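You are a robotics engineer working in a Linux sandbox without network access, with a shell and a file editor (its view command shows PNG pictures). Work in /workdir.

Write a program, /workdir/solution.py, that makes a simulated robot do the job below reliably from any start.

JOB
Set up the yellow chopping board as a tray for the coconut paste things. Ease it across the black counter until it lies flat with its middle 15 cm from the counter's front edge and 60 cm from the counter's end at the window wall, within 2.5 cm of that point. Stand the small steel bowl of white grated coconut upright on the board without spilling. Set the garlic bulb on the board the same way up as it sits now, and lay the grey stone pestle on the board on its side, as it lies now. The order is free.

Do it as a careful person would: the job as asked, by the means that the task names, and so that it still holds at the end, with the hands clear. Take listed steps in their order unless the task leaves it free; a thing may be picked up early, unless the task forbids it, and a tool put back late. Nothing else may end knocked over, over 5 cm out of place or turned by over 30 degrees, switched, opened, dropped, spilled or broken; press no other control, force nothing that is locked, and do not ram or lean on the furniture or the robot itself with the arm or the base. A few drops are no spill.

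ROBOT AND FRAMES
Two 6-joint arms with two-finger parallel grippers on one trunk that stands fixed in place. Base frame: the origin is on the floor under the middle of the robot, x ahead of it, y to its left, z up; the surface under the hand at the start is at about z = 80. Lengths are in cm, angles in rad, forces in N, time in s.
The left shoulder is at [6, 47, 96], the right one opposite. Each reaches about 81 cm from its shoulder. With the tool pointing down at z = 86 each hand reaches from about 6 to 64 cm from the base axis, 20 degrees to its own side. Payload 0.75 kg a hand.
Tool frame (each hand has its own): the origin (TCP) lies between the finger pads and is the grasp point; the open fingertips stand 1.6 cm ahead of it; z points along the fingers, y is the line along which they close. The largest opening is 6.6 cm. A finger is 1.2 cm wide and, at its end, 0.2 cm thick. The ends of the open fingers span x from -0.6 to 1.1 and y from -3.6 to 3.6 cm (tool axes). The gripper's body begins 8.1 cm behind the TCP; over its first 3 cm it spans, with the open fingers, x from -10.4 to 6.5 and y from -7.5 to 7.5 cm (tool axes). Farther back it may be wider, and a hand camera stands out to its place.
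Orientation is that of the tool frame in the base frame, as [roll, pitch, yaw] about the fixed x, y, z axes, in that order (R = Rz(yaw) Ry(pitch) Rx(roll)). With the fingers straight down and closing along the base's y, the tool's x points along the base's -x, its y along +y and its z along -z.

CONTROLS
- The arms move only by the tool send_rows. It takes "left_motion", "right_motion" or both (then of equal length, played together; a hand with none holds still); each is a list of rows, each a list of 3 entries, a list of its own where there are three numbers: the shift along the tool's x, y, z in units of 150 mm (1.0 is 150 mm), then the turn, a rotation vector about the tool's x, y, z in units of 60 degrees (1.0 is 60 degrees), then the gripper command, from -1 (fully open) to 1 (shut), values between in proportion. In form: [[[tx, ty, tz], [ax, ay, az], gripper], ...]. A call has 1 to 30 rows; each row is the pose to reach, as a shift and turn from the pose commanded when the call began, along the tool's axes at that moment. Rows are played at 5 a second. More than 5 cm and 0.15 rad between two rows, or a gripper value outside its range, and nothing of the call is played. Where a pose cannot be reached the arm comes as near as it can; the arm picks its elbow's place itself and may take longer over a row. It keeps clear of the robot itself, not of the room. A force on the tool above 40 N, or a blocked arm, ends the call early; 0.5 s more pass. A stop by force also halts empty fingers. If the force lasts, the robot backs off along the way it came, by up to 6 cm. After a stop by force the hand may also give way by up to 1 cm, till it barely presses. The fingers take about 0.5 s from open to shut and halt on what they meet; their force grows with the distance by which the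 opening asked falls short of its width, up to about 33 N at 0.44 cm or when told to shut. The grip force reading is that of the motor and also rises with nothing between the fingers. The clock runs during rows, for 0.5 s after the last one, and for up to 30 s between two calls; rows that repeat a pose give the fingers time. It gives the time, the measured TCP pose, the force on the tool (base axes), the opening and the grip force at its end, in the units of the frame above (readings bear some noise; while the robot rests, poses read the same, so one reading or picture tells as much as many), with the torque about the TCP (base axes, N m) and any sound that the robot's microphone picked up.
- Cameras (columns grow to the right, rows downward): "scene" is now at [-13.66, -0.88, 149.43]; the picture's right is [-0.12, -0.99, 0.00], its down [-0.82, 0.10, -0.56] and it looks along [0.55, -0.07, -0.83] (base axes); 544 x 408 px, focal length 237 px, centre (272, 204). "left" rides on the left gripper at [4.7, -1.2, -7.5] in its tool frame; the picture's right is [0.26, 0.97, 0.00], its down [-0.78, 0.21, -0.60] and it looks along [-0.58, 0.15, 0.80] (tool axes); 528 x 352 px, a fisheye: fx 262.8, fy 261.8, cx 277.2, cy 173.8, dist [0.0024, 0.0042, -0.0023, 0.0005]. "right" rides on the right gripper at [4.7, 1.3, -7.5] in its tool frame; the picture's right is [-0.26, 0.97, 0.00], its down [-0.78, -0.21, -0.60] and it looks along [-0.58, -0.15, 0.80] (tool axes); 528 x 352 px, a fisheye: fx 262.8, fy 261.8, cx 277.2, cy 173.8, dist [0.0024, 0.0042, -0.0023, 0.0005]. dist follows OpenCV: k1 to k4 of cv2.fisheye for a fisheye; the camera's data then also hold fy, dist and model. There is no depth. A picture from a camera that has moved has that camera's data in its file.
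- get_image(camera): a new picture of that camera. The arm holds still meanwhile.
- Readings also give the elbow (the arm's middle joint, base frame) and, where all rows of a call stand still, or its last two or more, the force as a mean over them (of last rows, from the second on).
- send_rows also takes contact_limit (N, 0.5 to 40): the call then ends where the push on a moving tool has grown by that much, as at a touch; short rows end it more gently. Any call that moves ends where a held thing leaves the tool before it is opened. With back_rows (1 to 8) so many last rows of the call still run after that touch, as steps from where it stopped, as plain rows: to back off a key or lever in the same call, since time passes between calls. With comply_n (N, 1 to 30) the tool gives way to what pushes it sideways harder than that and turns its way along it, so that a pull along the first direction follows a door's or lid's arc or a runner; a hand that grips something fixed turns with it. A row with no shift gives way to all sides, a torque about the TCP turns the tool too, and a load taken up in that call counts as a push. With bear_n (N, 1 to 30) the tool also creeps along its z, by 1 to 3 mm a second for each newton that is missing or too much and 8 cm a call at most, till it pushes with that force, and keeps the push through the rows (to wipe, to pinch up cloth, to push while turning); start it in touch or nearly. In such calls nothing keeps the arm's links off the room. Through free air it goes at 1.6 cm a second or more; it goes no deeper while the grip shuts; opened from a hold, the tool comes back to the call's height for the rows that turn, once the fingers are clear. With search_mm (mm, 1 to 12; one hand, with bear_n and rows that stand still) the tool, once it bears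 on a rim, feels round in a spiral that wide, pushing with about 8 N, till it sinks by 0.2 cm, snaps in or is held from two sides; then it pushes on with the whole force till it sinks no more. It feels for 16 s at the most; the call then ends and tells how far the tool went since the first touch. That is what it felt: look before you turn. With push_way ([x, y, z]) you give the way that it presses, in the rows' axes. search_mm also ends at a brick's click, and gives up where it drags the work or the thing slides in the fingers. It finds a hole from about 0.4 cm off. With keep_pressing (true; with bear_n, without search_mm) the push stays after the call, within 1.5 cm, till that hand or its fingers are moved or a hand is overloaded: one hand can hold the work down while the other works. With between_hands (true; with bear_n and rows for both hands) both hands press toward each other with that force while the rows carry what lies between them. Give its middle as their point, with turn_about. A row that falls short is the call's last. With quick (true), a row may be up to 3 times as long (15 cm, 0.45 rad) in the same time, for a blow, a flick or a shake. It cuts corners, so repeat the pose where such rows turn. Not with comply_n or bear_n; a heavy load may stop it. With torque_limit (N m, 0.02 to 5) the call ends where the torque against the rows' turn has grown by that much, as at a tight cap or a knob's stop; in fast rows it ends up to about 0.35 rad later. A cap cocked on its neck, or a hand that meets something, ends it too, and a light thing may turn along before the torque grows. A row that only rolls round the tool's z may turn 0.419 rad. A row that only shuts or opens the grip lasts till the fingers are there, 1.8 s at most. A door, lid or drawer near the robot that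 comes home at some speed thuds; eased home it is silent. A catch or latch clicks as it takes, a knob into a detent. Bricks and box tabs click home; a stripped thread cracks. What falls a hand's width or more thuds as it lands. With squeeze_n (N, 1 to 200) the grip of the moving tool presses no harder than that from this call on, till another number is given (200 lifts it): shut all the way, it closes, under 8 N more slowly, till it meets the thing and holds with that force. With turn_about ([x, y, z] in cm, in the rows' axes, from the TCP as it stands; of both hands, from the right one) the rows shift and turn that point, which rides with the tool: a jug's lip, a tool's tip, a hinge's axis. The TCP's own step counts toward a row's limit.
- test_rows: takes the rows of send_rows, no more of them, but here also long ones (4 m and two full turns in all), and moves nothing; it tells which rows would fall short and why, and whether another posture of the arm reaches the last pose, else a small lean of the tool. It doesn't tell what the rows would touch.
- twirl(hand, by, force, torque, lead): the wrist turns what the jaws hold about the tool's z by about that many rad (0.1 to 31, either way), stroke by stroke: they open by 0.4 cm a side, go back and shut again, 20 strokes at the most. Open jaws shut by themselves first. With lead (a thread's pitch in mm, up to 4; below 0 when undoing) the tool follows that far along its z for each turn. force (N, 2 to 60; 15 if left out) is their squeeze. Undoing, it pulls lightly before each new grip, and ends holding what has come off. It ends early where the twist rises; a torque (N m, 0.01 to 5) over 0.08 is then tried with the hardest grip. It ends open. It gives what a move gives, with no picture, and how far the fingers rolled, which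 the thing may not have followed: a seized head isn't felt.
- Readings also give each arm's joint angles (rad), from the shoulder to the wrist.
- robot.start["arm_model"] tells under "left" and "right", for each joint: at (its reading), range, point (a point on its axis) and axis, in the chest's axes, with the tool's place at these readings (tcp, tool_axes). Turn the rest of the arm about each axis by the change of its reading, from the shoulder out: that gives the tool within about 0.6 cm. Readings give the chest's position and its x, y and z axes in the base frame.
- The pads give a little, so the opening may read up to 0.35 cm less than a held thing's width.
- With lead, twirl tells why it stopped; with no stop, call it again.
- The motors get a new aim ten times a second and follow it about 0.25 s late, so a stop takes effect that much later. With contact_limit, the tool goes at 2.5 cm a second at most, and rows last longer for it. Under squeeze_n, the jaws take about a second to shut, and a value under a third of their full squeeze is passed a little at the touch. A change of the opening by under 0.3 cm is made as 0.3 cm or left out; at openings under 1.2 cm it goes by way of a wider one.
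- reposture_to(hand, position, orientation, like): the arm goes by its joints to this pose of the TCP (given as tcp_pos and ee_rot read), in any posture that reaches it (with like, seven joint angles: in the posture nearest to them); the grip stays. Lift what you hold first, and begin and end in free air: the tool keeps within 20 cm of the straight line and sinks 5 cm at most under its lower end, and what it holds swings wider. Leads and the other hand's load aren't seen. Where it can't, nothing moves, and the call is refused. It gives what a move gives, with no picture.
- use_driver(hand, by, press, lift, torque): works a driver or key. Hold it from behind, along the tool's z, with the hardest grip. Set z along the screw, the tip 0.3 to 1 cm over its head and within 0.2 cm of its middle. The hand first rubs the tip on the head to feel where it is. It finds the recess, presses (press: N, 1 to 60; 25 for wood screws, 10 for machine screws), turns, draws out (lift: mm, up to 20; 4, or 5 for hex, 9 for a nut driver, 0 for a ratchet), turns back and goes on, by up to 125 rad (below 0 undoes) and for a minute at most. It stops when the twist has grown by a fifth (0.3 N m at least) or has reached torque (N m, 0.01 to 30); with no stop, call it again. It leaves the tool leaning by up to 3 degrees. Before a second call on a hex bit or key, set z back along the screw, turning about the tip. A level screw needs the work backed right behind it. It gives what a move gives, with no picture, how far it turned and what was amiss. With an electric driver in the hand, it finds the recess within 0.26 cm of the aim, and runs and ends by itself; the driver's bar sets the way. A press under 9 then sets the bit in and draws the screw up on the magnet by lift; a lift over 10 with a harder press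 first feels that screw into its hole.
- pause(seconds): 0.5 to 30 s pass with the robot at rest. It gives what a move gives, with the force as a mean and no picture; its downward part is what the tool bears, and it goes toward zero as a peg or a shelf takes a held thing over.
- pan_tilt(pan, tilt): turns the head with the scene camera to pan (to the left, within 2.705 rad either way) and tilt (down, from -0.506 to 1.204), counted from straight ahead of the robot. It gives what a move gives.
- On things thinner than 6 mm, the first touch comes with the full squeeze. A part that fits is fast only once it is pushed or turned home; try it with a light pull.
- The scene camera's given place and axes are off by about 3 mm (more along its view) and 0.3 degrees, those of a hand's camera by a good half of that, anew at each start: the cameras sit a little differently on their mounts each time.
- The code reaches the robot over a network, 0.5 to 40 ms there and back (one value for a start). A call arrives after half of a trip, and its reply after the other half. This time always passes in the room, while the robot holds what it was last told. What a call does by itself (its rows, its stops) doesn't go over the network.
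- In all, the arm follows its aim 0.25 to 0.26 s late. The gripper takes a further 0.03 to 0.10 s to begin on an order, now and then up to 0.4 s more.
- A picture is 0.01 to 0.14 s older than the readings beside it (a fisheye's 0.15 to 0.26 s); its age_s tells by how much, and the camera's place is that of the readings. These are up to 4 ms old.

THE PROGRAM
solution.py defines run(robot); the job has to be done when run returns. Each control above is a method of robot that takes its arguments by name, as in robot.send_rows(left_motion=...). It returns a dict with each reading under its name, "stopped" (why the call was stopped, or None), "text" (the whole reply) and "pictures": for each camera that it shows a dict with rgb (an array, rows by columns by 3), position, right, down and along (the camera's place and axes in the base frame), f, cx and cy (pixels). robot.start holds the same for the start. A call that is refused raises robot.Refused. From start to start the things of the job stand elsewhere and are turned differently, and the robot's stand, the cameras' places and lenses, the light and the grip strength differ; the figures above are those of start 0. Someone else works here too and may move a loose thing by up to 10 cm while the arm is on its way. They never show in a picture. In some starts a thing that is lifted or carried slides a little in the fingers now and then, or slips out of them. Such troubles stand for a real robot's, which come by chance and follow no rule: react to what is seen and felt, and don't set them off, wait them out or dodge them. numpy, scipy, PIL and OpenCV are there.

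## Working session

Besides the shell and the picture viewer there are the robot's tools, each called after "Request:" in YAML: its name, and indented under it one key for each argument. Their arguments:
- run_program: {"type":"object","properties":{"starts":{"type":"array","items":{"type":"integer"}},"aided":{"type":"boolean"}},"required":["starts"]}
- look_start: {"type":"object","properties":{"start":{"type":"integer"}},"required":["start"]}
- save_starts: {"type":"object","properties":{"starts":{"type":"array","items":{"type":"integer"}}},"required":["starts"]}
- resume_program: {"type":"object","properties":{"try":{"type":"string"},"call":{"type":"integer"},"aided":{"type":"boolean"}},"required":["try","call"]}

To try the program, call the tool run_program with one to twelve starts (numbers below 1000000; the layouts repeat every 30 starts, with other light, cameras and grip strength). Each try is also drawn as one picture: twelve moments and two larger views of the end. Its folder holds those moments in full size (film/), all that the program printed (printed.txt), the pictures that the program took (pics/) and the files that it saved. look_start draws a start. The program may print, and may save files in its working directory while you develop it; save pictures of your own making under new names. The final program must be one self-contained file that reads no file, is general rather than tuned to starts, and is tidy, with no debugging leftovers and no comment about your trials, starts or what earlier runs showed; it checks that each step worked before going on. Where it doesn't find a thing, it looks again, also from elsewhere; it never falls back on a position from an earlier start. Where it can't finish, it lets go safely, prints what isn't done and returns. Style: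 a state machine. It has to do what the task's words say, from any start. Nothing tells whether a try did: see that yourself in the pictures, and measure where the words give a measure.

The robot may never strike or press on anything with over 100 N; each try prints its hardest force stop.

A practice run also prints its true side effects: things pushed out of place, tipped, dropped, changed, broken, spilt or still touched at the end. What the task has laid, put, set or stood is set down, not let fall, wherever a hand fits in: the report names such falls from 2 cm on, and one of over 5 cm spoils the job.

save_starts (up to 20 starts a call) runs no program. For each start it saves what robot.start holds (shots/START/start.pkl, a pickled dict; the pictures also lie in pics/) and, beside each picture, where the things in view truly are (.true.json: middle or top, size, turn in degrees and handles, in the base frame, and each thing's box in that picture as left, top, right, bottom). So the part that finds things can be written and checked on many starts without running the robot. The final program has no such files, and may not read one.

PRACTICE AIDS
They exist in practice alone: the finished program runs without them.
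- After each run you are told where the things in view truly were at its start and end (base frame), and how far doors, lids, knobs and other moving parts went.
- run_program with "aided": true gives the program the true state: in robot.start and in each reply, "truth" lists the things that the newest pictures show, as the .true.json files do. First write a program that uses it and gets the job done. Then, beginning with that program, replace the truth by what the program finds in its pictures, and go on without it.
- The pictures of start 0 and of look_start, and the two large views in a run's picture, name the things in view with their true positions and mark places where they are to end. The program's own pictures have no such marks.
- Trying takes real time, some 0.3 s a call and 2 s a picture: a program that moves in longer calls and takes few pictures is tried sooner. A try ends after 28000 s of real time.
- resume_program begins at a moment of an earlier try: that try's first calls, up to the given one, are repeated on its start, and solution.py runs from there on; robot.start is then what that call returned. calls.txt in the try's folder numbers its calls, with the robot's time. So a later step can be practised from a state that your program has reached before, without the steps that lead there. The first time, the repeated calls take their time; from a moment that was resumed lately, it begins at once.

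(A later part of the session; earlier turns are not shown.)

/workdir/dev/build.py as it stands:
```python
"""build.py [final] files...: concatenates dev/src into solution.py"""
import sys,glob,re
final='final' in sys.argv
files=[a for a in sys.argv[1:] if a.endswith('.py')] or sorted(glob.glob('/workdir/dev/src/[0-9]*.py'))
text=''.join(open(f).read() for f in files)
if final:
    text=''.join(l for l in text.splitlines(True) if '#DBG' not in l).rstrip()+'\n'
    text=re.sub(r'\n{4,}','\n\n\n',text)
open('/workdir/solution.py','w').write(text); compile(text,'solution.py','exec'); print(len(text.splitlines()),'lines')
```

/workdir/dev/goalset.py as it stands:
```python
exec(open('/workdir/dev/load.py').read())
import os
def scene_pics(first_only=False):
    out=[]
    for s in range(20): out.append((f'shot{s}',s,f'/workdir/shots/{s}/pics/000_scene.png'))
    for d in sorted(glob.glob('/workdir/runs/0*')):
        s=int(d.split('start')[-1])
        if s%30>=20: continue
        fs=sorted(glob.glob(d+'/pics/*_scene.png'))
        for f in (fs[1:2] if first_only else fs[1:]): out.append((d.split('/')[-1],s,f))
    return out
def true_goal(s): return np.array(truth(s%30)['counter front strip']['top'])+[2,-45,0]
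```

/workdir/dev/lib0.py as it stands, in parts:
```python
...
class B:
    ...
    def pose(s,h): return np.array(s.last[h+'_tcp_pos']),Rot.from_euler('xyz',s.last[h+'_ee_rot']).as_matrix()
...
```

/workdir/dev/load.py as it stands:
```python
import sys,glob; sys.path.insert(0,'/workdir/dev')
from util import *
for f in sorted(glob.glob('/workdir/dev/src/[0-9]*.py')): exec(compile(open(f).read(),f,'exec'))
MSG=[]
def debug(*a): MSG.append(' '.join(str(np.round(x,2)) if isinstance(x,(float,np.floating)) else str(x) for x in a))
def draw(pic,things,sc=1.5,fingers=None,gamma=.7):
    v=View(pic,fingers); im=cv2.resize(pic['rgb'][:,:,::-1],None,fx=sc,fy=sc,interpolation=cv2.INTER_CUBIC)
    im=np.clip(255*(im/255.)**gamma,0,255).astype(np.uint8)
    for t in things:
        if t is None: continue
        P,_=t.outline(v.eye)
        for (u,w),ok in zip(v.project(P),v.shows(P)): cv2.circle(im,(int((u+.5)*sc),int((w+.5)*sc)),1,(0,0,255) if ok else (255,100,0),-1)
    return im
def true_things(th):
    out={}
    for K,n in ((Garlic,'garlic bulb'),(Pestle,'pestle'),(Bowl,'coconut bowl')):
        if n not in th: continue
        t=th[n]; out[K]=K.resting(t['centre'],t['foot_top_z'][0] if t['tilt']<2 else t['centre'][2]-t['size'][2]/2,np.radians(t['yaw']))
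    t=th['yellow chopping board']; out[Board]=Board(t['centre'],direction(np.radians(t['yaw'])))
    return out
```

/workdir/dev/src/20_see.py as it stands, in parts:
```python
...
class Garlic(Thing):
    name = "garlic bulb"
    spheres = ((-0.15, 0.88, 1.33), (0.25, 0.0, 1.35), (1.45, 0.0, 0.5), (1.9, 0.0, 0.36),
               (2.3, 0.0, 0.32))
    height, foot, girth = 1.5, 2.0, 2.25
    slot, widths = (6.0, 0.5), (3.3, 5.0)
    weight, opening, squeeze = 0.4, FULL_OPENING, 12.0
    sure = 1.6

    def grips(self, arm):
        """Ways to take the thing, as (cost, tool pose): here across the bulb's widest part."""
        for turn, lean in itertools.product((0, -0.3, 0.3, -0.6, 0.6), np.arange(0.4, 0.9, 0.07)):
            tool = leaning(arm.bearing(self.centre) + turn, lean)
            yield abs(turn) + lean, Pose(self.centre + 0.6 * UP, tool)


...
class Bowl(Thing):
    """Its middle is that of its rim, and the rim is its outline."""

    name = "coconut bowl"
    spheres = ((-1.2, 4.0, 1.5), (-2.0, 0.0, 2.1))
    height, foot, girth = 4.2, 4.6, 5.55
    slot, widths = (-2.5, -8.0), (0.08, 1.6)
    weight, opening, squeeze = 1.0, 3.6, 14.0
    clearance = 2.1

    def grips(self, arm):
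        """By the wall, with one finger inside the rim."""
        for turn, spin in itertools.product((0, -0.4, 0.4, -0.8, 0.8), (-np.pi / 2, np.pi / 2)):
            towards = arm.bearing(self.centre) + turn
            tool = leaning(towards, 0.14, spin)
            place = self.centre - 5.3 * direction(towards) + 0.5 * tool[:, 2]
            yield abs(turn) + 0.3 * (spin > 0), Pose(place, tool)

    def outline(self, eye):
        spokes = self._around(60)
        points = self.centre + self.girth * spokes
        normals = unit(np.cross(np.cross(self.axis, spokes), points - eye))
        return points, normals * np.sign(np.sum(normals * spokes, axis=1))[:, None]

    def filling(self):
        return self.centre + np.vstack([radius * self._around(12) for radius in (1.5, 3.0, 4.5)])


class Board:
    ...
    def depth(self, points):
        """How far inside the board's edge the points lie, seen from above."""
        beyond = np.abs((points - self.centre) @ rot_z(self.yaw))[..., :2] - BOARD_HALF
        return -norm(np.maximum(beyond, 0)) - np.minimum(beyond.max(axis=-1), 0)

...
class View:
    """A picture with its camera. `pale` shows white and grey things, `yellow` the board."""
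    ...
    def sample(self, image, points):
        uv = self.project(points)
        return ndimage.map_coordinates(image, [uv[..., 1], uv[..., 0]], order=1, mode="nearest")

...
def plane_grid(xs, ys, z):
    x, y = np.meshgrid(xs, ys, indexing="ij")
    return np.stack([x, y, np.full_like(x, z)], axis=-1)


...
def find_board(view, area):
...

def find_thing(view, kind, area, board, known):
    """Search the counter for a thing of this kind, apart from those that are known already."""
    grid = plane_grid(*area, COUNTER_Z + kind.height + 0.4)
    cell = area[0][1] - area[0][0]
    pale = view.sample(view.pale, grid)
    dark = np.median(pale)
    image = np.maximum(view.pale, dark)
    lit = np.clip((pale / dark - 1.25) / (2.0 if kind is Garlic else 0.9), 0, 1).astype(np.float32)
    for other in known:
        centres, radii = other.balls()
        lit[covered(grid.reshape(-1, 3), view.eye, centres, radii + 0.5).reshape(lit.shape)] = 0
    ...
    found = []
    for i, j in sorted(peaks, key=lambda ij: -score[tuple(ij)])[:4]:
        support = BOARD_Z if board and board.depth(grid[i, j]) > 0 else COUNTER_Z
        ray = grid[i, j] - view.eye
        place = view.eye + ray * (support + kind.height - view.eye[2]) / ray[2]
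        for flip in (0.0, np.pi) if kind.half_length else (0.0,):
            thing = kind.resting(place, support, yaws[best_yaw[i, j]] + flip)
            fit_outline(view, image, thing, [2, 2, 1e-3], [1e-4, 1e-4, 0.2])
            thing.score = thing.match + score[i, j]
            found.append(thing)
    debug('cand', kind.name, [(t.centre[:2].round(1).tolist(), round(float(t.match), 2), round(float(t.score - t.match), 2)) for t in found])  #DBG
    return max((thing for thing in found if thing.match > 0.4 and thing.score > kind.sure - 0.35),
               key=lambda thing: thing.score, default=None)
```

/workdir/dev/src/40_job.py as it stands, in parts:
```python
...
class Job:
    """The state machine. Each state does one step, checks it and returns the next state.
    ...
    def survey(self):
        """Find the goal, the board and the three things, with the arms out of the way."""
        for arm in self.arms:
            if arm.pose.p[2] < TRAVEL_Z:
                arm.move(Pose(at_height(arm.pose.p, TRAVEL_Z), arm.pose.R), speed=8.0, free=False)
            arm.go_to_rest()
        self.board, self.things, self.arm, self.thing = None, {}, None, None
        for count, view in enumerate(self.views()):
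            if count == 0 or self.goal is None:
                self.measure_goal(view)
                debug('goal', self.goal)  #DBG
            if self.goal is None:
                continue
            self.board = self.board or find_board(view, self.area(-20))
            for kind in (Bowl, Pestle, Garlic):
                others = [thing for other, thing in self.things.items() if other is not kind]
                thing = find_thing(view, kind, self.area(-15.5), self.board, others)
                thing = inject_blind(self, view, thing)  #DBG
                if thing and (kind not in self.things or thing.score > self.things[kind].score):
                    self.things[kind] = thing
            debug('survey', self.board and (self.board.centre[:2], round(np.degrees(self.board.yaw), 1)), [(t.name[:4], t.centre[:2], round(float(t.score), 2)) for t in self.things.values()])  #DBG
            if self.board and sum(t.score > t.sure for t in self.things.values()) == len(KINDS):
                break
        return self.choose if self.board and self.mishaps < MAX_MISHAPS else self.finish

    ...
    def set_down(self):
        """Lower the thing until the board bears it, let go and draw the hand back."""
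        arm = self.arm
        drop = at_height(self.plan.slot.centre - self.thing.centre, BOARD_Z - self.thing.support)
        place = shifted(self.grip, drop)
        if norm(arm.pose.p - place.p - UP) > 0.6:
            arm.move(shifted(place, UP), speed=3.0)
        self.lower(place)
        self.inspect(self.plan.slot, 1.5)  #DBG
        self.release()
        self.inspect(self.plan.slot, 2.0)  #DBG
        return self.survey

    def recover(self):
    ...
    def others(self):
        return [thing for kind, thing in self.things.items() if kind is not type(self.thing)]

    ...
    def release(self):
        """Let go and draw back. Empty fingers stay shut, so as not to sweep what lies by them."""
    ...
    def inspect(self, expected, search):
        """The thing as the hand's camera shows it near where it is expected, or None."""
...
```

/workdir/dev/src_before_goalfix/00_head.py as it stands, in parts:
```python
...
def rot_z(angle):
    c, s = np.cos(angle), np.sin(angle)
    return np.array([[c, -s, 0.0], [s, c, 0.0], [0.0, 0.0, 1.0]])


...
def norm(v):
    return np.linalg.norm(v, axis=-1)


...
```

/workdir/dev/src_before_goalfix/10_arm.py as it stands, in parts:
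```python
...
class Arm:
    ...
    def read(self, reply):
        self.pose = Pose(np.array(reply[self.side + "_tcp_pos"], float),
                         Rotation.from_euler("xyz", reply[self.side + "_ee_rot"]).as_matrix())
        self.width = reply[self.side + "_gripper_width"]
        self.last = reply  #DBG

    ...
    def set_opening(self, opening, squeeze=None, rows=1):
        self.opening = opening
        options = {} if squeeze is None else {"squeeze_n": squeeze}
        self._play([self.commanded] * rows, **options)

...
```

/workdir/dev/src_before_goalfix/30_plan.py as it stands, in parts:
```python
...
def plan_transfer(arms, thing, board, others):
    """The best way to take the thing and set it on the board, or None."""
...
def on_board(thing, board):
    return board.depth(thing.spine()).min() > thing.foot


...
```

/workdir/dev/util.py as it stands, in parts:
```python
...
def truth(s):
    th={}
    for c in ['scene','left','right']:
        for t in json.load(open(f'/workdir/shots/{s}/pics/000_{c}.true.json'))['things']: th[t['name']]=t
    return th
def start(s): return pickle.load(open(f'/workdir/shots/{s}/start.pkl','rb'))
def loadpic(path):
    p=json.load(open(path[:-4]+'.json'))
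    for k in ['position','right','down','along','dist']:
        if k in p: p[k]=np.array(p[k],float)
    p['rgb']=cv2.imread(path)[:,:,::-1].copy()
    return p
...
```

View /workdir/dev/a.png

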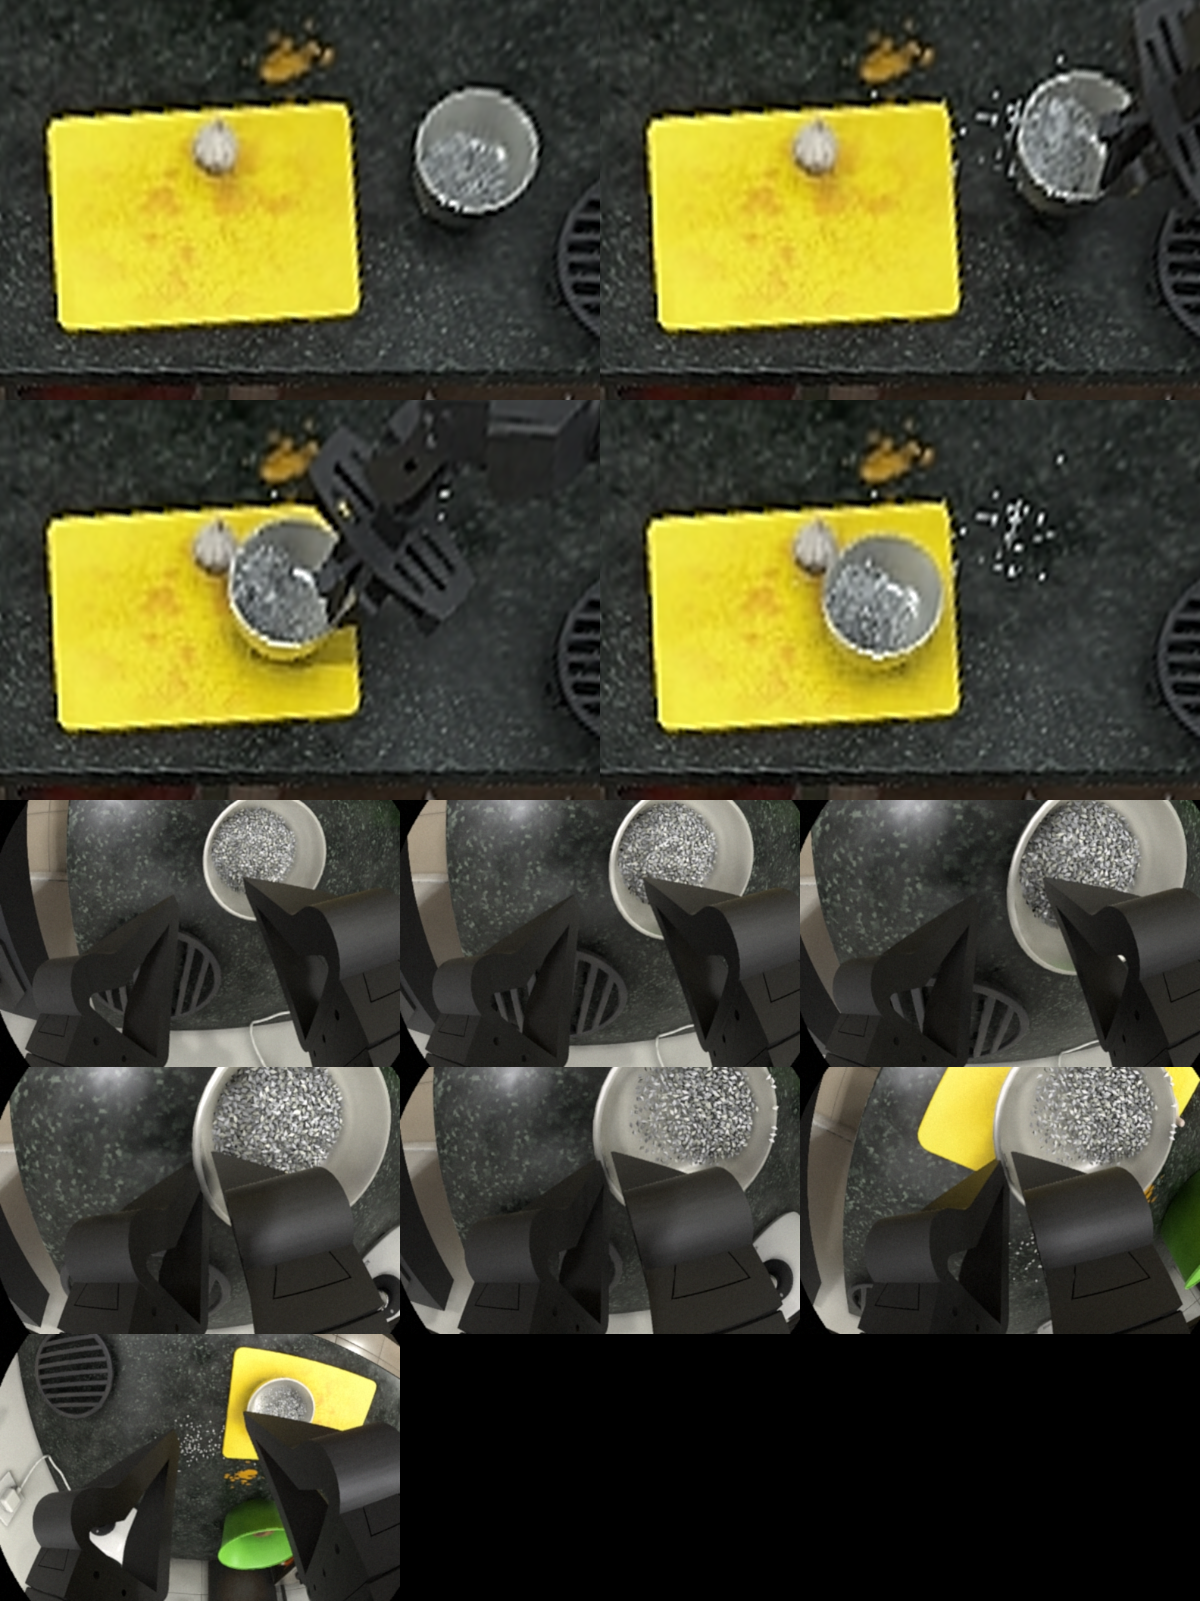

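```bash
cd /workdir/dev; cat > t_flakes.py <<'EOF'
exec(open('/workdir/dev/goalset.py').read())
from multiprocessing import Pool
def specks(d):
    s=int(d.split('start')[-1]); th=truth(s%30); b0=np.array(th['coconut bowl']['centre']); tg=true_goal(s)
    fs=sorted(glob.glob(d+'/pics/*_scene.png'))[1:]
    if len(fs)<5: return None
    P=[loadpic(f) for f in fs]; first=P[0]; last=[p for p in P if norm(p['along']-first['along'])<.01][-1]
    grid=plane_grid(np.arange(tg[0]-14,tg[0]+24,.2),np.arange(b0[1]-9,tg[1]-16.5,.2),80.)
    a,b=[View(p).sample(View(p).pale,grid) for p in (first,last)]
    a=np.where(norm(grid[...,:2]-b0[:2]-[2,-1])<8.5,np.median(a),a)
    hot=(b>ndimage.maximum_filter(a,7)+35)&(b>ndimage.median_filter(b,15)+55)
    return ndimage.label(hot)[1]
if __name__=='__main__':
    D=[d for r in sys.argv[1:] for d in sorted(glob.glob(f'/workdir/runs/{r}*'))]
    with Pool(2) as pool: R=pool.map(specks,D)
    print(len(D),[(d.split('/')[-1],r) for d,r in zip(D,R) if r])
EOF
python t_flakes.py 010 011 012 013 014 015 016 017 018 023 024 025 030; python t_sink.py b 010 011 012 013 014 015 016 017 018 023 | tail -30; cat t_sink.py
```

```text
100 [('014_start72', 1), ('015_start68', 1), ('018_start103', 19), ('018_start90', 1), ('024_start122', 1), ('030_start151', 1), ('030_start169', 1), ('030_start187', 16)]
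10/1 w 0.37 0.37 z0 2.5 lift 0.1 carry -0.0 tilt 1 1 1         | 10/10 w 0.22 0.22 z0 2.2 lift 0.1 carry 0.0 tilt 4 3 3        
10/17 w 0.23 0.23 z0 2.0 lift 0.1 carry 0.1 tilt 1 1 1         | 10/2 w 0.22 0.22 z0 2.3 lift 0.1 carry -0.0 tilt 1 1 1        
10/3 w 0.22 0.22 z0 2.2 lift -0.1 carry 0.0 tilt 2 2 2         | 11/13 w 0.36 0.36 z0 2.4 lift 0.1 carry 0.2 tilt 0 1 1        
11/16 w 0.23 0.23 z0 2.0 lift -0.0 carry 0.1 tilt 2 2 2        | 11/19 w 0.30 0.30 z0 2.5 lift 0.2 carry -0.1 tilt 0 1 1       
11/4 w 0.37 0.37 z0 2.0 lift 0.0 carry 0.1 tilt 1 1 2          | 11/5 w 0.23 0.21 z0 2.4 lift 0.0 carry 0.7 tilt 0 0 1         
11/7 w 0.34 0.34 z0 1.9 lift -0.0 carry 0.1 tilt 1 1 2         | 11/8 w 0.35 0.35 z0 2.4 lift 0.1 carry 0.1 tilt 2 1 2         
11/9 w 0.24 0.24 z0 2.7 lift 0.2 carry 0.1 tilt 0 2 2          | 12/30 w 0.33 0.33 z0 2.3 lift -0.0 carry 0.1 tilt 2 2 3       
12/31 w 0.28 0.28 z0 2.3 lift 0.0 carry -0.0 tilt 1 1 2        | 12/32 w 0.22 0.22 z0 2.6 lift 0.0 carry 0.0 tilt 0 1 0        
12/33 w 0.27 0.27 z0 1.8 lift -0.0 carry -0.1 tilt 4 4 4       | 12/36 w 0.24 0.24 z0 2.5 lift 0.0 carry 0.1 tilt 0 1 1        
12/41 w 0.22 0.22 z0 2.6 lift 0.2 carry -0.1 tilt 0 1 1        | 12/42 w 0.23 0.23 z0 2.1 lift -0.0 carry -0.0 tilt 3 3 3      
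12/44 w 0.34 0.24 z0 2.2 lift 0.3 carry 0.6 tilt 0 3 4         | 12/45 w 0.24 0.24 z0 2.6 lift 0.2 carry -0.1 tilt 0 2 2       
12/48 w 0.37 0.35 z0 2.7 lift 0.1 carry 0.1 tilt 0 0 1         | 13/60 w 0.35 0.26 z0 1.8 lift -0.1 carry 0.1 tilt 2 2 3       
13/61 w 0.35 0.20 z0 2.1 lift 0.1 carry 0.2 tilt 1 1 1         | 13/63 w 0.27 0.21 z0 1.7 lift -0.1 carry 0.1 tilt 3 3 2       
13/64 w 0.35 0.29 z0 2.0 lift -0.0 carry -0.2 tilt 1 1 14      | 14/66 w 0.28 0.30 z0 2.4 lift 0.0 carry 0.0 tilt 0 1 1        
14/71 w 0.24 0.22 z0 2.6 lift 0.1 carry 0.3 tilt 1 1 9         | 14/72 w 0.22 0.22 z0 2.2 lift -0.1 carry 0.1 tilt 2 2 3       
14/74 w 0.36 0.36 z0 2.8 lift 0.2 carry -0.0 tilt 0 2 2        | 14/75 w 0.22 0.22 z0 2.6 lift 0.2 carry 1.1 tilt 0 1 1        
15/67 w 0.34 0.27 z0 2.4 lift 0.0 carry 1.3 tilt 2 3 10        | 15/68 w 0.37 0.37 z0 2.3 lift -0.0 carry 0.1 tilt 1 1 1       
15/78 w 0.36 0.36 z0 2.2 lift 0.1 carry 0.1 tilt 0 1 1         | 16/68 w 0.37 0.34 z0 2.3 lift -0.0 carry 0.0 tilt 1 1 1       
16/69 w 0.22 0.22 z0 2.4 lift 0.2 carry -0.1 tilt 0 1 1        | 16/70 w 0.22 0.22 z0 2.2 lift 0.1 carry 0.1 tilt 2 2 2        
16/73 w 0.24 0.33 z0 2.8 lift 0.0 carry -0.1 tilt 0 0 1        | 17/44 w 0.27 0.20 z0 2.4 lift 1.2 carry -0.1 tilt 0 3 2       
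17/5 w 0.21 0.21 z0 2.4 lift 0.1 carry 0.1 tilt 1 1 2          | 17/67 w 0.32 0.32 z0 2.3 lift -0.1 carry 0.1 tilt 2 3 3       
17/71 w 0.21 0.20 z0 2.6 lift 0.2 carry -0.0 tilt 1 1 1        | 17/75 w 0.22 0.20 z0 2.5 lift 0.6 carry 0.5 tilt 1 2 2        
23/10 w 0.25 0.25 z0 2.1 lift 0.1 carry -0.1 tilt 3 3 3        | 23/103 w 0.33 0.36 z0 2.5 lift -0.1 carry 0.2 tilt 0 1 0      
23/2 w 0.34 0.26 z0 2.1 lift 0.0 carry 0.9 tilt 0 0 2          | 23/44 w 0.31 0.27 z0 2.2 lift 0.2 carry 0.0 tilt 0 2 2        
23/5 w 0.23 0.23 z0 2.5 lift 0.1 carry -0.0 tilt 0 0 0         | 23/67 w 0.38 0.38 z0 2.0 lift -0.1 carry 0.2 tilt 1 1 1       
23/71 w 0.24 0.24 z0 2.5 lift 0.1 carry -0.0 tilt 0 1 1        | 23/75 w 0.24 0.24 z0 2.6 lift 0.2 carry 0.4 tilt 1 2 2        
exec(open('/workdir/dev/load.py').read())
import re,pickle
name=sys.argv[1]; name={'b':'coconut bowl','g':'garlic bulb','p':'pestle'}[name]
rows=[]
for run in sys.argv[2:]:
  for d in sorted(glob.glob(f'/workdir/runs/{run}*')):
    L=pickle.load(open(d+'/log.pkl','rb'))
    seq=[e for e in L if e['tag']==name and e['truth'] and e['width']<{'coconut bowl':1.0,'garlic bulb':5,'pestle':4}[name] and e['width']>0.1]
    if len(seq)<3: continue
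    a,b,c=seq[:3]
    loc=[(np.array(e['truth'][name]['centre'])-e['pose'][0])@e['pose'][1] for e in (a,b,c)]
    rows.append(f"{d.split('/')[-1][1:].replace('_start','/')} w {a['width']:.2f} {c['width']:.2f} z0 {loc[0][2]:.1f} lift {(loc[1]-loc[0])[2]:.1f} carry {(loc[2]-loc[1])[2]:.1f} tilt {a['truth'][name]['tilt']} {b['truth'][name]['tilt']} {c['truth'][name]['tilt']}")
for i in range(0,len(rows),2): print(' | '.join(f'{r:62s}' for r in rows[i:i+2]))
```

```bash
cd /workdir/dev; sed -n 38,56p ../runs/030_start187/calls.txt | tr '\n' ';'; cat e7.py; ls ../runs/030_start187; for n in 057 060 062 066; do python -c "
import json; p=json.load(open('/workdir/runs/030_start187/pics/${n}_right.json')); print(p['position'],p['along'])"; done
```

```text
38 68.0 s send_rows;39 71.7 s send_rows;40 72.4 s reposture_to;41 72.5 s get_image;42 77.0 s send_rows;43 77.0 s get_image;44 79.2 s send_rows;45 79.2 s get_image;46 81.5 s send_rows;47 81.5 s get_image;48 84.6 s send_rows;49 84.6 s get_image;50 87.5 s send_rows;51 87.5 s get_image;52 87.5 s get_image;53 93.3 s send_rows;54 93.3 s get_image;55 93.3 s get_image;56 95.2 s send_rows;import numpy as np, pickle
def run(robot):
    pics=[]
    def look(tag,q):
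        r=robot.get_image(camera='right'); pics.append(r['pictures']['right']['rgb'])
        t=[t for t in r.get('truth') or [] if t['name']=='coconut bowl']
        print(tag,q['time'],q['right_tcp_pos'],q['right_gripper_width'],q['right_finger_force'],t and (t[0]['centre'],t[0]['tilt']))
    from scipy.spatial.transform import Rotation as Ro
    look('start',robot.start)
    R=Ro.from_euler('xyz',robot.start['right_ee_rot']).as_matrix()
    for k in range(6):
        off=np.array([-0.6,0.1,-0.7]) if k==0 else np.zeros(3)
        rows=[[(R.T@(off+np.array([-0.53,0.6,-0.03])*(i+1))/15).tolist(),[0,0,-1.4*(i+1)/60],1.0] for i in range(4)]
        r=robot.send_rows(right_motion=rows); R=R@Ro.from_rotvec([0,0,np.radians(-5.6)]).as_matrix()
        if r['stopped'] or 'sound' in r['text']: print(r['text'][-300:])
        look(k,r)
    pickle.dump(pics,open('pics.pkl','wb'))
calls.txt
film
film.png
pics
printed.txt
solution.py
[36.76, -29.21, 91.28] [0.1898, -0.5461, -0.8159]
[36.74, -29.33, 91.09] [0.1881, -0.5478, -0.8152]
[36.85, -29.29, 94.23] [0.1912, -0.5469, -0.815]
[32.36, -14.51, 94.94] [0.3836, -0.4365, -0.8138]
```

```bash
cd /workdir/dev; cp ../solution.py /workdir/dev/final_v2.py; cat > e9.py <<'EOF'
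import numpy as np, pickle
from scipy.spatial.transform import Rotation as Ro
def run(robot):
    pics=[]
    def look(tag,q):
        r=robot.get_image(camera='right'); pics.append(r['pictures']['right']['rgb'])
        t=[t for t in r.get('truth') or [] if t['name']=='coconut bowl']
        print(tag,q['time'],q['right_tcp_pos'],q['right_gripper_width'],q['right_finger_force'],t and (t[0]['centre'],t[0]['tilt'],t[0]['yaw']), q['stopped'] or '')
    look('start',robot.start)
    R=Ro.from_euler('xyz',robot.start['right_ee_rot']).as_matrix()
    for k in range(9):
        r=robot.send_rows(right_motion=[[(R.T@np.array([0,0,0.5])/15).tolist(),[0,0,0],1.0]])
        look(k,r)
    pickle.dump(pics,open('pics.pkl','wb'))
EOF
cp e9.py ../solution.py
```

```text
(no output)
```

Request:
resume_program:
  try: "030_start187"
  call: 49
  aided: true

```text
start 187: the program ran to its end; ended at 92 s after 19 calls; force stops 0; side effects: coconut bowl is still touched; picture: runs/031_start187/film.png
truly, at the start (base frame, cm): yellow chopping board middle [33.8, 3.3, 80.4], turned 0.0 degrees; counter front strip top [38.0, 40.0, 80.0], turned -90.0 degrees; coconut bowl middle [43.6, -31.0, 82.1], turned -103.0 degrees; garlic bulb middle [55.4, 10.4, 82.1], turned 115.0 degrees; pestle middle [35.5, 38.3, 81.9], turned -116.0 degrees
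truly, at the end (base frame, cm): yellow chopping board middle [40.0, -5.4, 80.4], turned 3.0 degrees; counter front strip top [38.0, 40.0, 80.0], turned -90.0 degrees; coconut bowl middle [42.2, -30.8, 84.3], turned -94.0 degrees; garlic bulb middle [45.5, -6.4, 83.0], turned 118.0 degrees; pestle middle [35.5, 38.3, 81.9], turned -116.0 degrees; trivet middle [35.2, -49.0, 80.9], turned -90.0 degrees; grocery cupboard drawer middle [54.3, -40.0, 67.8], slid to 0.0 (shut 0.0, open 59.5); blender speed dial middle [65.7, -46.0, 88.5], turned to 0.0 degrees (shut 0.0, open 120.0); serving spoon middle [54.2, 30.0, 81.1], turned 86.0 degrees; blender plug middle [55.0, -63.8, 96.0], turned 180.0 degrees; left burner knob middle [65.7, 55.0, 86.8], turned to 0.0 degrees (shut 0.0, open 180.0); blender middle [75.0, -46.0, 87.5], turned -90.0 degrees; small steel bowl middle [72.1, 43.4, 93.3], turned -90.0 degrees; wooden spatula middle [72.4, 53.9, 99.5], turned 39.0 degrees; green plastic basin middle [70.7, -7.5, 85.6], turned -90.0 degrees; blender jug middle [75.0, -48.5, 105.3], turned -90.0 degrees
truly, parts that move: blender speed dial turns from 0 (shut) to 120 (open) degrees: 0 at the start, 0 to 0 on the way, 0 at the end; grocery cupboard drawer slides from 0 (shut) to 595 (open) mm: 0 at the start, 0 to 0 on the way, 0 at the end; right burner knob turns from 0 (shut) to 180 (open) degrees: 0 at the start, 0 to 0 on the way, 0 at the end; left burner knob turns from 0 (shut) to 180 (open) degrees: 0 at the start, 0 to 0 on the way, 0 at the end
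start 84.6 [38.52, -33.78, 83.48] 0.36 15.0 ([42.9, -30.6, 82.2], 2, -95.0) 
0 85.4 [38.47, -33.8, 83.46] 0.36 14.7 ([42.9, -30.7, 82.2], 2, -95.0) 
1 86.1 [38.17, -33.91, 83.51] 0.36 14.0 ([42.6, -30.8, 82.2], 1, -95.0) 
2 86.8 [37.84, -34.06, 83.61] 0.36 15.1 ([42.2, -30.9, 82.1], 0, -95.0) 
3 87.6 [37.74, -34.1, 84.07] 0.36 14.4 ([42.1, -31.0, 82.6], 1, -95.0) 
4 88.3 [37.74, -34.11, 84.53] 0.36 14.0 ([42.1, -31.0, 83.0], 1, -95.0) 
5 89.5 [37.85, -33.99, 85.3] 0.36 11.5 ([42.2, -30.8, 83.1], 2, -94.0) 
6 90.3 [37.79, -34.0, 85.57] 0.36 11.8 ([42.1, -30.8, 83.4], 2, -94.0) 
7 91.0 [37.87, -33.98, 86.03] 0.36 12.2 ([42.2, -30.8, 83.8], 2, -94.0) 
8 91.7 [37.81, -34.0, 86.48] 0.36 12.3 ([42.2, -30.8, 84.3], 2, -94.0)
```

```bash
cd /workdir/dev; cat > v9.py <<'EOF'
from util import *
import sys
P=pickle.load(open(f'/workdir/runs/{sys.argv[1]}/pics.pkl','rb')); idx=eval(sys.argv[2])
cv2.imwrite('a.png',grid([P[i][:260,120:,::-1] for i in idx],3))
EOF
python v9.py 031_start187 "[0,5,6,7,8,9]"
```

```text
(no output)
```

View /workdir/dev/a.png

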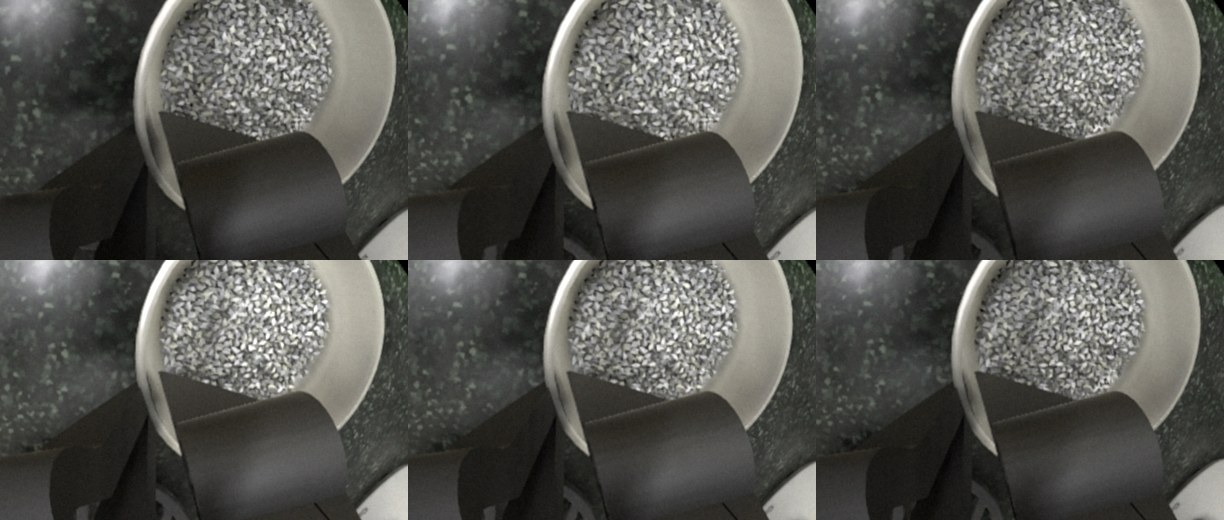

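```bash
cd /workdir/dev; cat > e10.py <<'EOF'


def run(robot):
    job = Job(robot)
    job.survey(); PICS = []
    def snap(tag):
        r = robot.get_image(camera=job.arm.side); t = [t for t in r['truth'] if t['name'] == 'coconut bowl'][0]
        PICS.append(r['pictures'][job.arm.side]['rgb'])
        return (np.array(t['centre']) - job.arm.pose.p) @ job.arm.pose.R[:, 2], t['tilt']
    try:
        for i, sq in enumerate(SQUEEZES):
            Bowl.squeeze = sq; Bowl.slot = (-3.0, -8.0) if i % 2 == 0 else (-4.0, 7.0)
            job.thing = job.things[Bowl]
            job.plan = plan_transfer(job.arms[1:], job.thing, job.board, job.others())
            job.arm, job.grip = job.plan.arm, job.plan.grip
            notes = []
            state = job.approach
            while state != job.survey:
                try:
                    if state == job.take:
                        job.arm.set_opening(0.0, sq, rows=3); notes.append(snap('grip')); notes.append(job.arm.last['right_finger_force'])
                    if state == job.set_down: notes.append(snap('end'))
                    state = state()
                except Interrupted as e:
                    notes.append(str(e)[:50]); state = job.recover
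            print(i, sq, len(PICS), [tuple(np.round(n, 1).tolist()) if isinstance(n, tuple) else n for n in notes])
            job.survey()
    finally:
        pickle.dump(PICS, open('pics.pkl', 'wb'))
SQUEEZES = [7, 7, 7, 7, 14, 14, 14, 14, 35, 35]
EOF
python build.py src/0*.py src/10_arm.py src/20_see.py src/30_plan.py src/40_job.py src/90_debug.py e10.py
```

```text
1243 lines
```

Request:
resume_program:
  try: "030_start187"
  call: 40
  aided: true

```text
start 187: the program ran to its end; ended at 423 s after 285 calls; force stops 0; side effects: none; picture: runs/032_start187/film.png
truly, at the start (base frame, cm): yellow chopping board middle [33.8, 3.3, 80.4], turned 0.0 degrees; counter front strip top [38.0, 40.0, 80.0], turned -90.0 degrees; coconut bowl middle [43.6, -31.0, 82.1], turned -103.0 degrees; garlic bulb middle [55.4, 10.4, 82.1], turned 115.0 degrees; pestle middle [35.5, 38.3, 81.9], turned -116.0 degrees
truly, at the end (base frame, cm): yellow chopping board middle [40.0, -5.4, 80.4], turned 3.0 degrees; counter front strip top [38.0, 40.0, 80.0], turned -90.0 degrees; coconut bowl middle [36.1, 2.5, 83.0], turned 50.0 degrees; garlic bulb middle [45.5, -6.4, 83.0], turned 118.0 degrees; pestle middle [35.5, 38.3, 81.9], turned -116.0 degrees; trivet middle [35.2, -49.0, 80.9], turned -90.0 degrees; blender plug middle [55.0, -63.8, 96.0], turned 180.0 degrees; serving spoon middle [54.2, 30.0, 81.1], turned 86.0 degrees; blender speed dial middle [65.7, -46.0, 88.5], turned to 0.0 degrees (shut 0.0, open 120.0); left burner knob middle [65.7, 55.0, 86.8], turned to 0.0 degrees (shut 0.0, open 180.0); blender cord middle [64.6, -58.7, 82.4]; small steel bowl middle [72.1, 43.4, 93.3], turned -90.0 degrees; grocery cupboard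 drawer middle [54.3, -40.0, 67.8], slid to 0.0 (shut 0.0, open 59.5); wooden spatula middle [72.4, 53.9, 99.5], turned 39.0 degrees; blender jug middle [75.0, -48.5, 105.3], turned -90.0 degrees
truly, parts that move: blender speed dial turns from 0 (shut) to 120 (open) degrees: 0 at the start, 0 to 0 on the way, 0 at the end; grocery cupboard drawer slides from 0 (shut) to 595 (open) mm: 0 at the start, 0 to 0 on the way, 0 at the end; right burner knob turns from 0 (shut) to 180 (open) degrees: 0 at the start, 0 to 0 on the way, 0 at the end; left burner knob turns from 0 (shut) to 180 (open) degrees: 0 at the start, 0 to 0 on the way, 0 at the end
0 7 2 [(2.1, 2.0), 7.2, (2.9, 3.0)]
1 7 4 [(2.0, 1.0), 8.0, (2.1, 1.0)]
2 7 5 [(2.1, 1.0), 8.2, 'stopped in row 14 (right hand): the held thing lef']
3 7 7 [(2.2, 1.0), 8.1, (2.4, 1.0)]
4 14 9 [(2.0, 2.0), 14.5, (1.9, 3.0)]
5 14 11 [(2.5, 2.0), 14.5, (2.6, 2.0)]
6 14 13 [(2.2, 1.0), 14.0, (2.2, 1.0)]
7 14 15 [(2.5, 1.0), 14.0, (2.8, 1.0)]
8 35 17 [(2.4, 1.0), 33.4, (2.4, 2.0)]
9 35 19 [(2.3, 2.0), 32.3, (3.2, 2.0)]
```

```bash
cd /workdir/dev; cat > v10.py <<'EOF'
from util import *
import sys
P=pickle.load(open(f'/workdir/runs/{sys.argv[1]}/pics.pkl','rb'))
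ims=[]
for i,p in enumerate(P):
    im=cv2.resize(p[:200,230:,::-1],None,fx=.8,fy=.8,interpolation=cv2.INTER_AREA); cv2.putText(im,str(i),(3,15),0,.5,(0,0,255)); ims.append(im)
cv2.imwrite('a.png',grid(ims,5))
EOF
python v10.py 032_start187; grep -A3 -B3 STOPPED ../runs/032_start187/notes.txt | cut -c1-200
```

```text
board (array([40.04, -5.44, 80.9 ]), np.float64(3.1768738476371423), np.float64(0.521867709334528))
cand pestle [([36.0, 39.3], 0.68, 0.87), ([35.6, 38.6], 0.87, 0.87), ([68.8, -49.1], 0.37, 0.55), ([68.4, -47.8], 0.37, 0.55), ([69.2, -45.8], 0.39, 0.54), ([68.6, -44.2], 0.26, 0.54), ([54.4, 35.6], 
cand garlic bulb [([54.9, 40.9], 0.73, 0.57), ([55.1, 38.1], 0.77, 0.48), ([72.2, -40.7], 0.0, 0.48), ([50.2, 18.7], 0.11, 0.42)]
STOPPED stopped in row 14 (right hand): the held thing left the tool; the comm [ 34.74 -10.61  86.84] 0.0 169.7
PIC 29 right stop yell[40.0, -5.4, 80.4]y3t0 garl[45.5, -6.4, 83.0]y118t0 pest[35.5, 38.3, 81.9]y-116t0 coco[37.1, -1.8, 83.0]y-49t0
move right [ 34.35 -11.37  92.83] err [0.35 0.32 1.19] bias [-0.68 -1.67  8.54] w 0.0 F [0.2, 0.3, -10.8] 173.1
move right [ 32. -47. 102.] err [0.28 0.06 0.55] bias [-10.14  -7.62   1.01] w 0.0 F [1.4, 0.3, -9.1] 176.4
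```

View /workdir/dev/a.png

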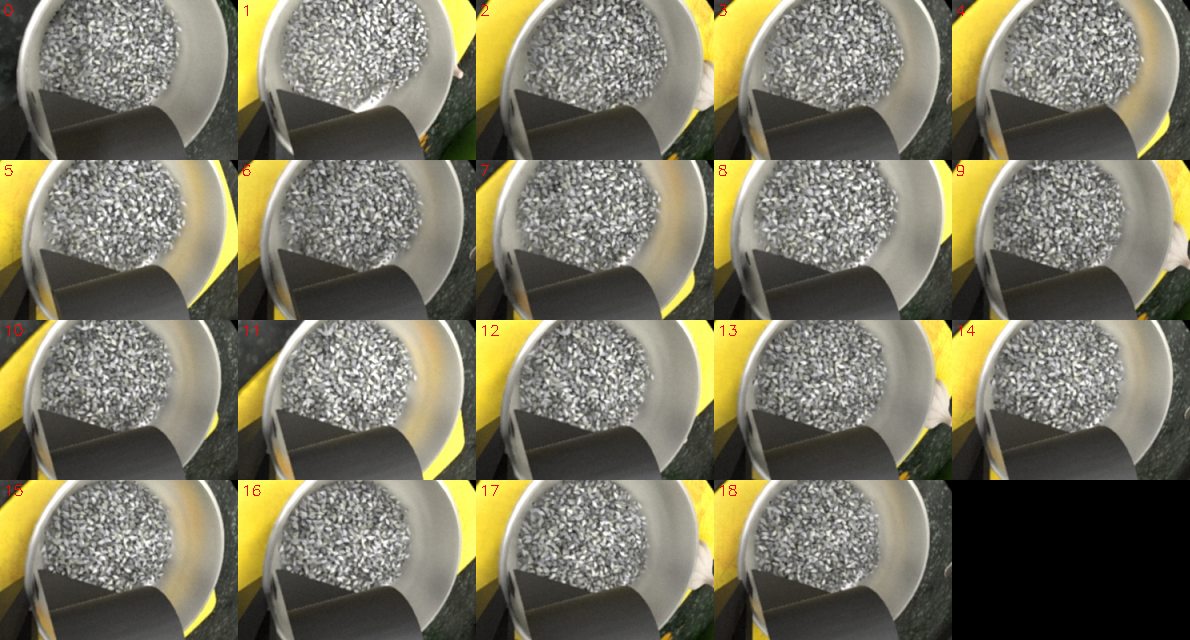

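```bash
cd /workdir/dev; cat > v11.py <<'EOF'
exec(open('/workdir/dev/load.py').read())
import pickle
ims=[]
for r in ['011_start5','012_start44','014_start75','015_start67','017_start44','017_start75','023_start2','023_start75','018_start103','014_start71']:
    L=pickle.load(open(f'/workdir/runs/{r}/log.pkl','rb'))
    seq=[e for e in L if e['tag']=='coconut bowl' and 0.1<e['width']<1.0]
    for e in (seq[0],seq[-2]):
        im=cv2.resize(e['pic']['rgb'][:200,230:,::-1],None,fx=.8,fy=.8,interpolation=cv2.INTER_AREA); cv2.putText(im,r[1:].replace('_start','/')+' %.2f'%e['width'],(3,15),0,.45,(0,0,255)); ims.append(im)
cv2.imwrite('a.png',grid(ims,4))
EOF
python v11.py
```

```text
(no output)
```

View /workdir/dev/a.png

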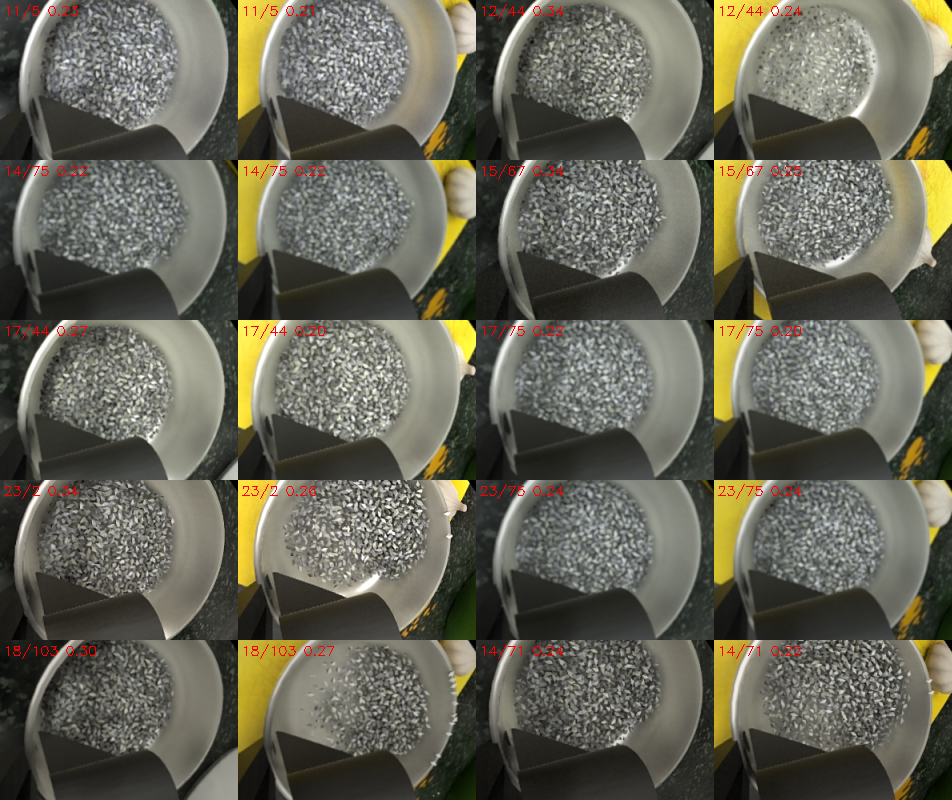

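```bash
cd /workdir/dev; cat > t_last.py <<'EOF'
exec(open('/workdir/dev/goalset.py').read())
from multiprocessing import Pool
def survey(f,s):
    tg=true_goal(s); v=View(loadpic(f)); MSG.clear()
    area=lambda n:(tg[0]+np.arange(n,32,.3),tg[1]+np.arange(-57,66,.3))
    b=find_board(v,area(-20)); known=[]
    for K in (Bowl,Pestle,Garlic):
        t=find_thing(v,K,area(-15.5),b,known)
        if t: known.append(t)
    return b,known
def one(d):
    s=int(d.split('start')[-1]); fs=sorted(glob.glob(d+'/pics/*_scene.png'))[1:]; a0=loadpic(fs[0])['along']
    f=[f for f in fs if norm(loadpic(f)['along']-a0)<.01][-1]
    b,known=survey(f,s); c=eval(MSG[-1][len('cand garlic bulb '):])
    off=max([m+k for p,m,k in c if b.depth(np.r_[p,80])<0 and m>.4],default=0)
    r={type(t):t for t in known}
    loc=lambda t:((t.centre-b.centre)@rot_z(b.yaw))[:2]
    return d.split('/')[-1],[r[K].score-K.sure if K in r and on_board(r[K],b) else -1 for K in (Bowl,Pestle,Garlic)],off-Garlic.sure,[loc(r[K]) if K in r else [np.nan]*2 for K in (Bowl,Pestle,Garlic)]
if __name__=='__main__':
    for n in (78,80,82):
        survey(f'/workdir/runs/030_start187/pics/{n:03d}_scene.png',187); print(MSG[-1])
    D=[d for r in sys.argv[1:] for d in sorted(glob.glob(f'/workdir/runs/{r}*'))]
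    with Pool(2) as pool: R=pool.map(one,D)
    S=np.array([r[1] for r in R]); print(len(R),'score-sure pct',np.percentile(S,[0,5,25,50],axis=0).T,'false garlic',np.percentile([r[2] for r in R],[50,90,100]))
    Lc=np.array([r[3] for r in R]); print('places mean',np.nanmean(Lc,0),'sd',np.nanstd(Lc,0))
    print([(r[0],np.round(r[1],2).tolist(),round(float(r[2]),2)) for r in R if min(r[1])<.1])
EOF
python t_last.py 018 023 024 025 030
```

```text
cand garlic bulb [([45.5, -6.6], 0.64, 0.93), ([54.9, 40.9], 0.73, 0.59), ([55.1, 38.1], 0.76, 0.49), ([72.2, -40.7], 0.0, 0.48)]
cand garlic bulb [([45.2, -6.5], 0.63, 0.94), ([54.7, 40.9], 0.68, 0.58), ([55.0, 38.0], 0.79, 0.54), ([50.3, 18.3], 0.12, 0.47)]
cand garlic bulb [([45.9, -6.6], 0.74, 0.93), ([55.0, 41.1], 0.66, 0.58), ([55.1, 37.4], 0.77, 0.52), ([72.7, -40.6], 0.0, 0.48)]
56 score-sure pct [[ 0.2   0.3   0.41  0.48]
 [-0.01  0.1   0.25  0.33]
 [-0.06  0.11  0.24  0.31]] false garlic [-0.25 -0.18 -0.13]
places mean [[-2.01 -7.39]
 [ 0.54  8.99]
 [ 6.1   0.72]] sd [[0.5  0.68]
 [0.89 0.99]
 [0.74 1.32]]
[('018_start103', [0.5, 0.09, 0.12], -0.37), ('018_start107', [0.52, -0.01, 0.05], -0.26), ('023_start103', [0.45, 0.09, 0.24], -0.35), ('023_start5', [0.53, 0.1, 0.32], -0.32), ('024_start121', [0.56, 0.4, 0.09], -0.24), ('030_start187', [0.38, 0.25, -0.06], -0.24)]
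```

```bash
cd /workdir/dev; python - <<'EOF'
p='src/20_see.py'; s=open(p).read()
s=s.replace('''def find_thing(view, kind, area, board, known):
    """Search the counter for a thing of this kind, apart from those that are known already."""
''','''def find_thing(view, kind, area, board, known, last=None):
    """Search the counter for a thing of this kind, apart from those that are known already.

    A find scores a little more near where the thing was last seen or set down.
    """
''')
s=s.replace('''            thing.score = thing.match + score[i, j]
''','''            familiar = last is not None and norm(thing.centre - last.centre) < 4.0
            thing.score = thing.match + score[i, j] + 0.15 * familiar
''')
s=s.replace("slot, widths = (6.0, 0.5), (3.3, 5.0)","slot, widths = (6.0, 1.0), (3.3, 5.0)").replace("slot, widths = (-2.5, -8.0), (0.08, 1.6)","slot, widths = (-3.0, -8.0), (0.08, 1.6)")
open(p,'w').write(s)
p='src/40_job.py'; s=open(p).read()
s=s.replace('''        self.board, self.things, self.arm, self.thing = None, {}, None, None
''','''        last, self.things = self.things, {}
        self.board = self.arm = self.thing = None
''')
s=s.replace("thing = find_thing(view, kind, self.area(-15.5), self.board, others)","thing = find_thing(view, kind, self.area(-15.5), self.board, others, last.get(kind))")
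s=s.replace('''        self.release()
        self.inspect(self.plan.slot, 2.0)  #DBG
''','''        self.release()
        self.things[type(self.thing)] = self.plan.slot
        self.inspect(self.plan.slot, 2.0)  #DBG
''')
open(p,'w').write(s)
EOF
diff src_before_goalfix/40_job.py src/40_job.py; python build.py final; grep -n -i "dbg\|debug\|truth\|inject\|pickle\|open(" ../solution.py; awk 'length>100' ../solution.py | wc -l
```

```text
28a29
>         self.goal_readings = []
56,59c57,61
<         self.board, self.things, self.arm, self.thing = None, {}, None, None
<         for view in self.views():
<             if self.goal is None:
<                 self.goal = find_goal(view)
---
>         last, self.things = self.things, {}
>         self.board = self.arm = self.thing = None
>         for count, view in enumerate(self.views()):
>             if count == 0 or self.goal is None:
>                 self.measure_goal(view)
66c68
<                 thing = find_thing(view, kind, self.area(-15.5), self.board, others)
---
>                 thing = find_thing(view, kind, self.area(-15.5), self.board, others, last.get(kind))
187a190
>         self.things[type(self.thing)] = self.plan.slot
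278a282,288
> 
>     def measure_goal(self, view):
>         """Measure the goal once more; it is taken as the median of all the measurements."""
>         goal = find_goal(view)
>         if goal is not None:
>             self.goal_readings.append(goal)
>             self.goal = np.median(self.goal_readings, axis=0)
1132 lines
0
```

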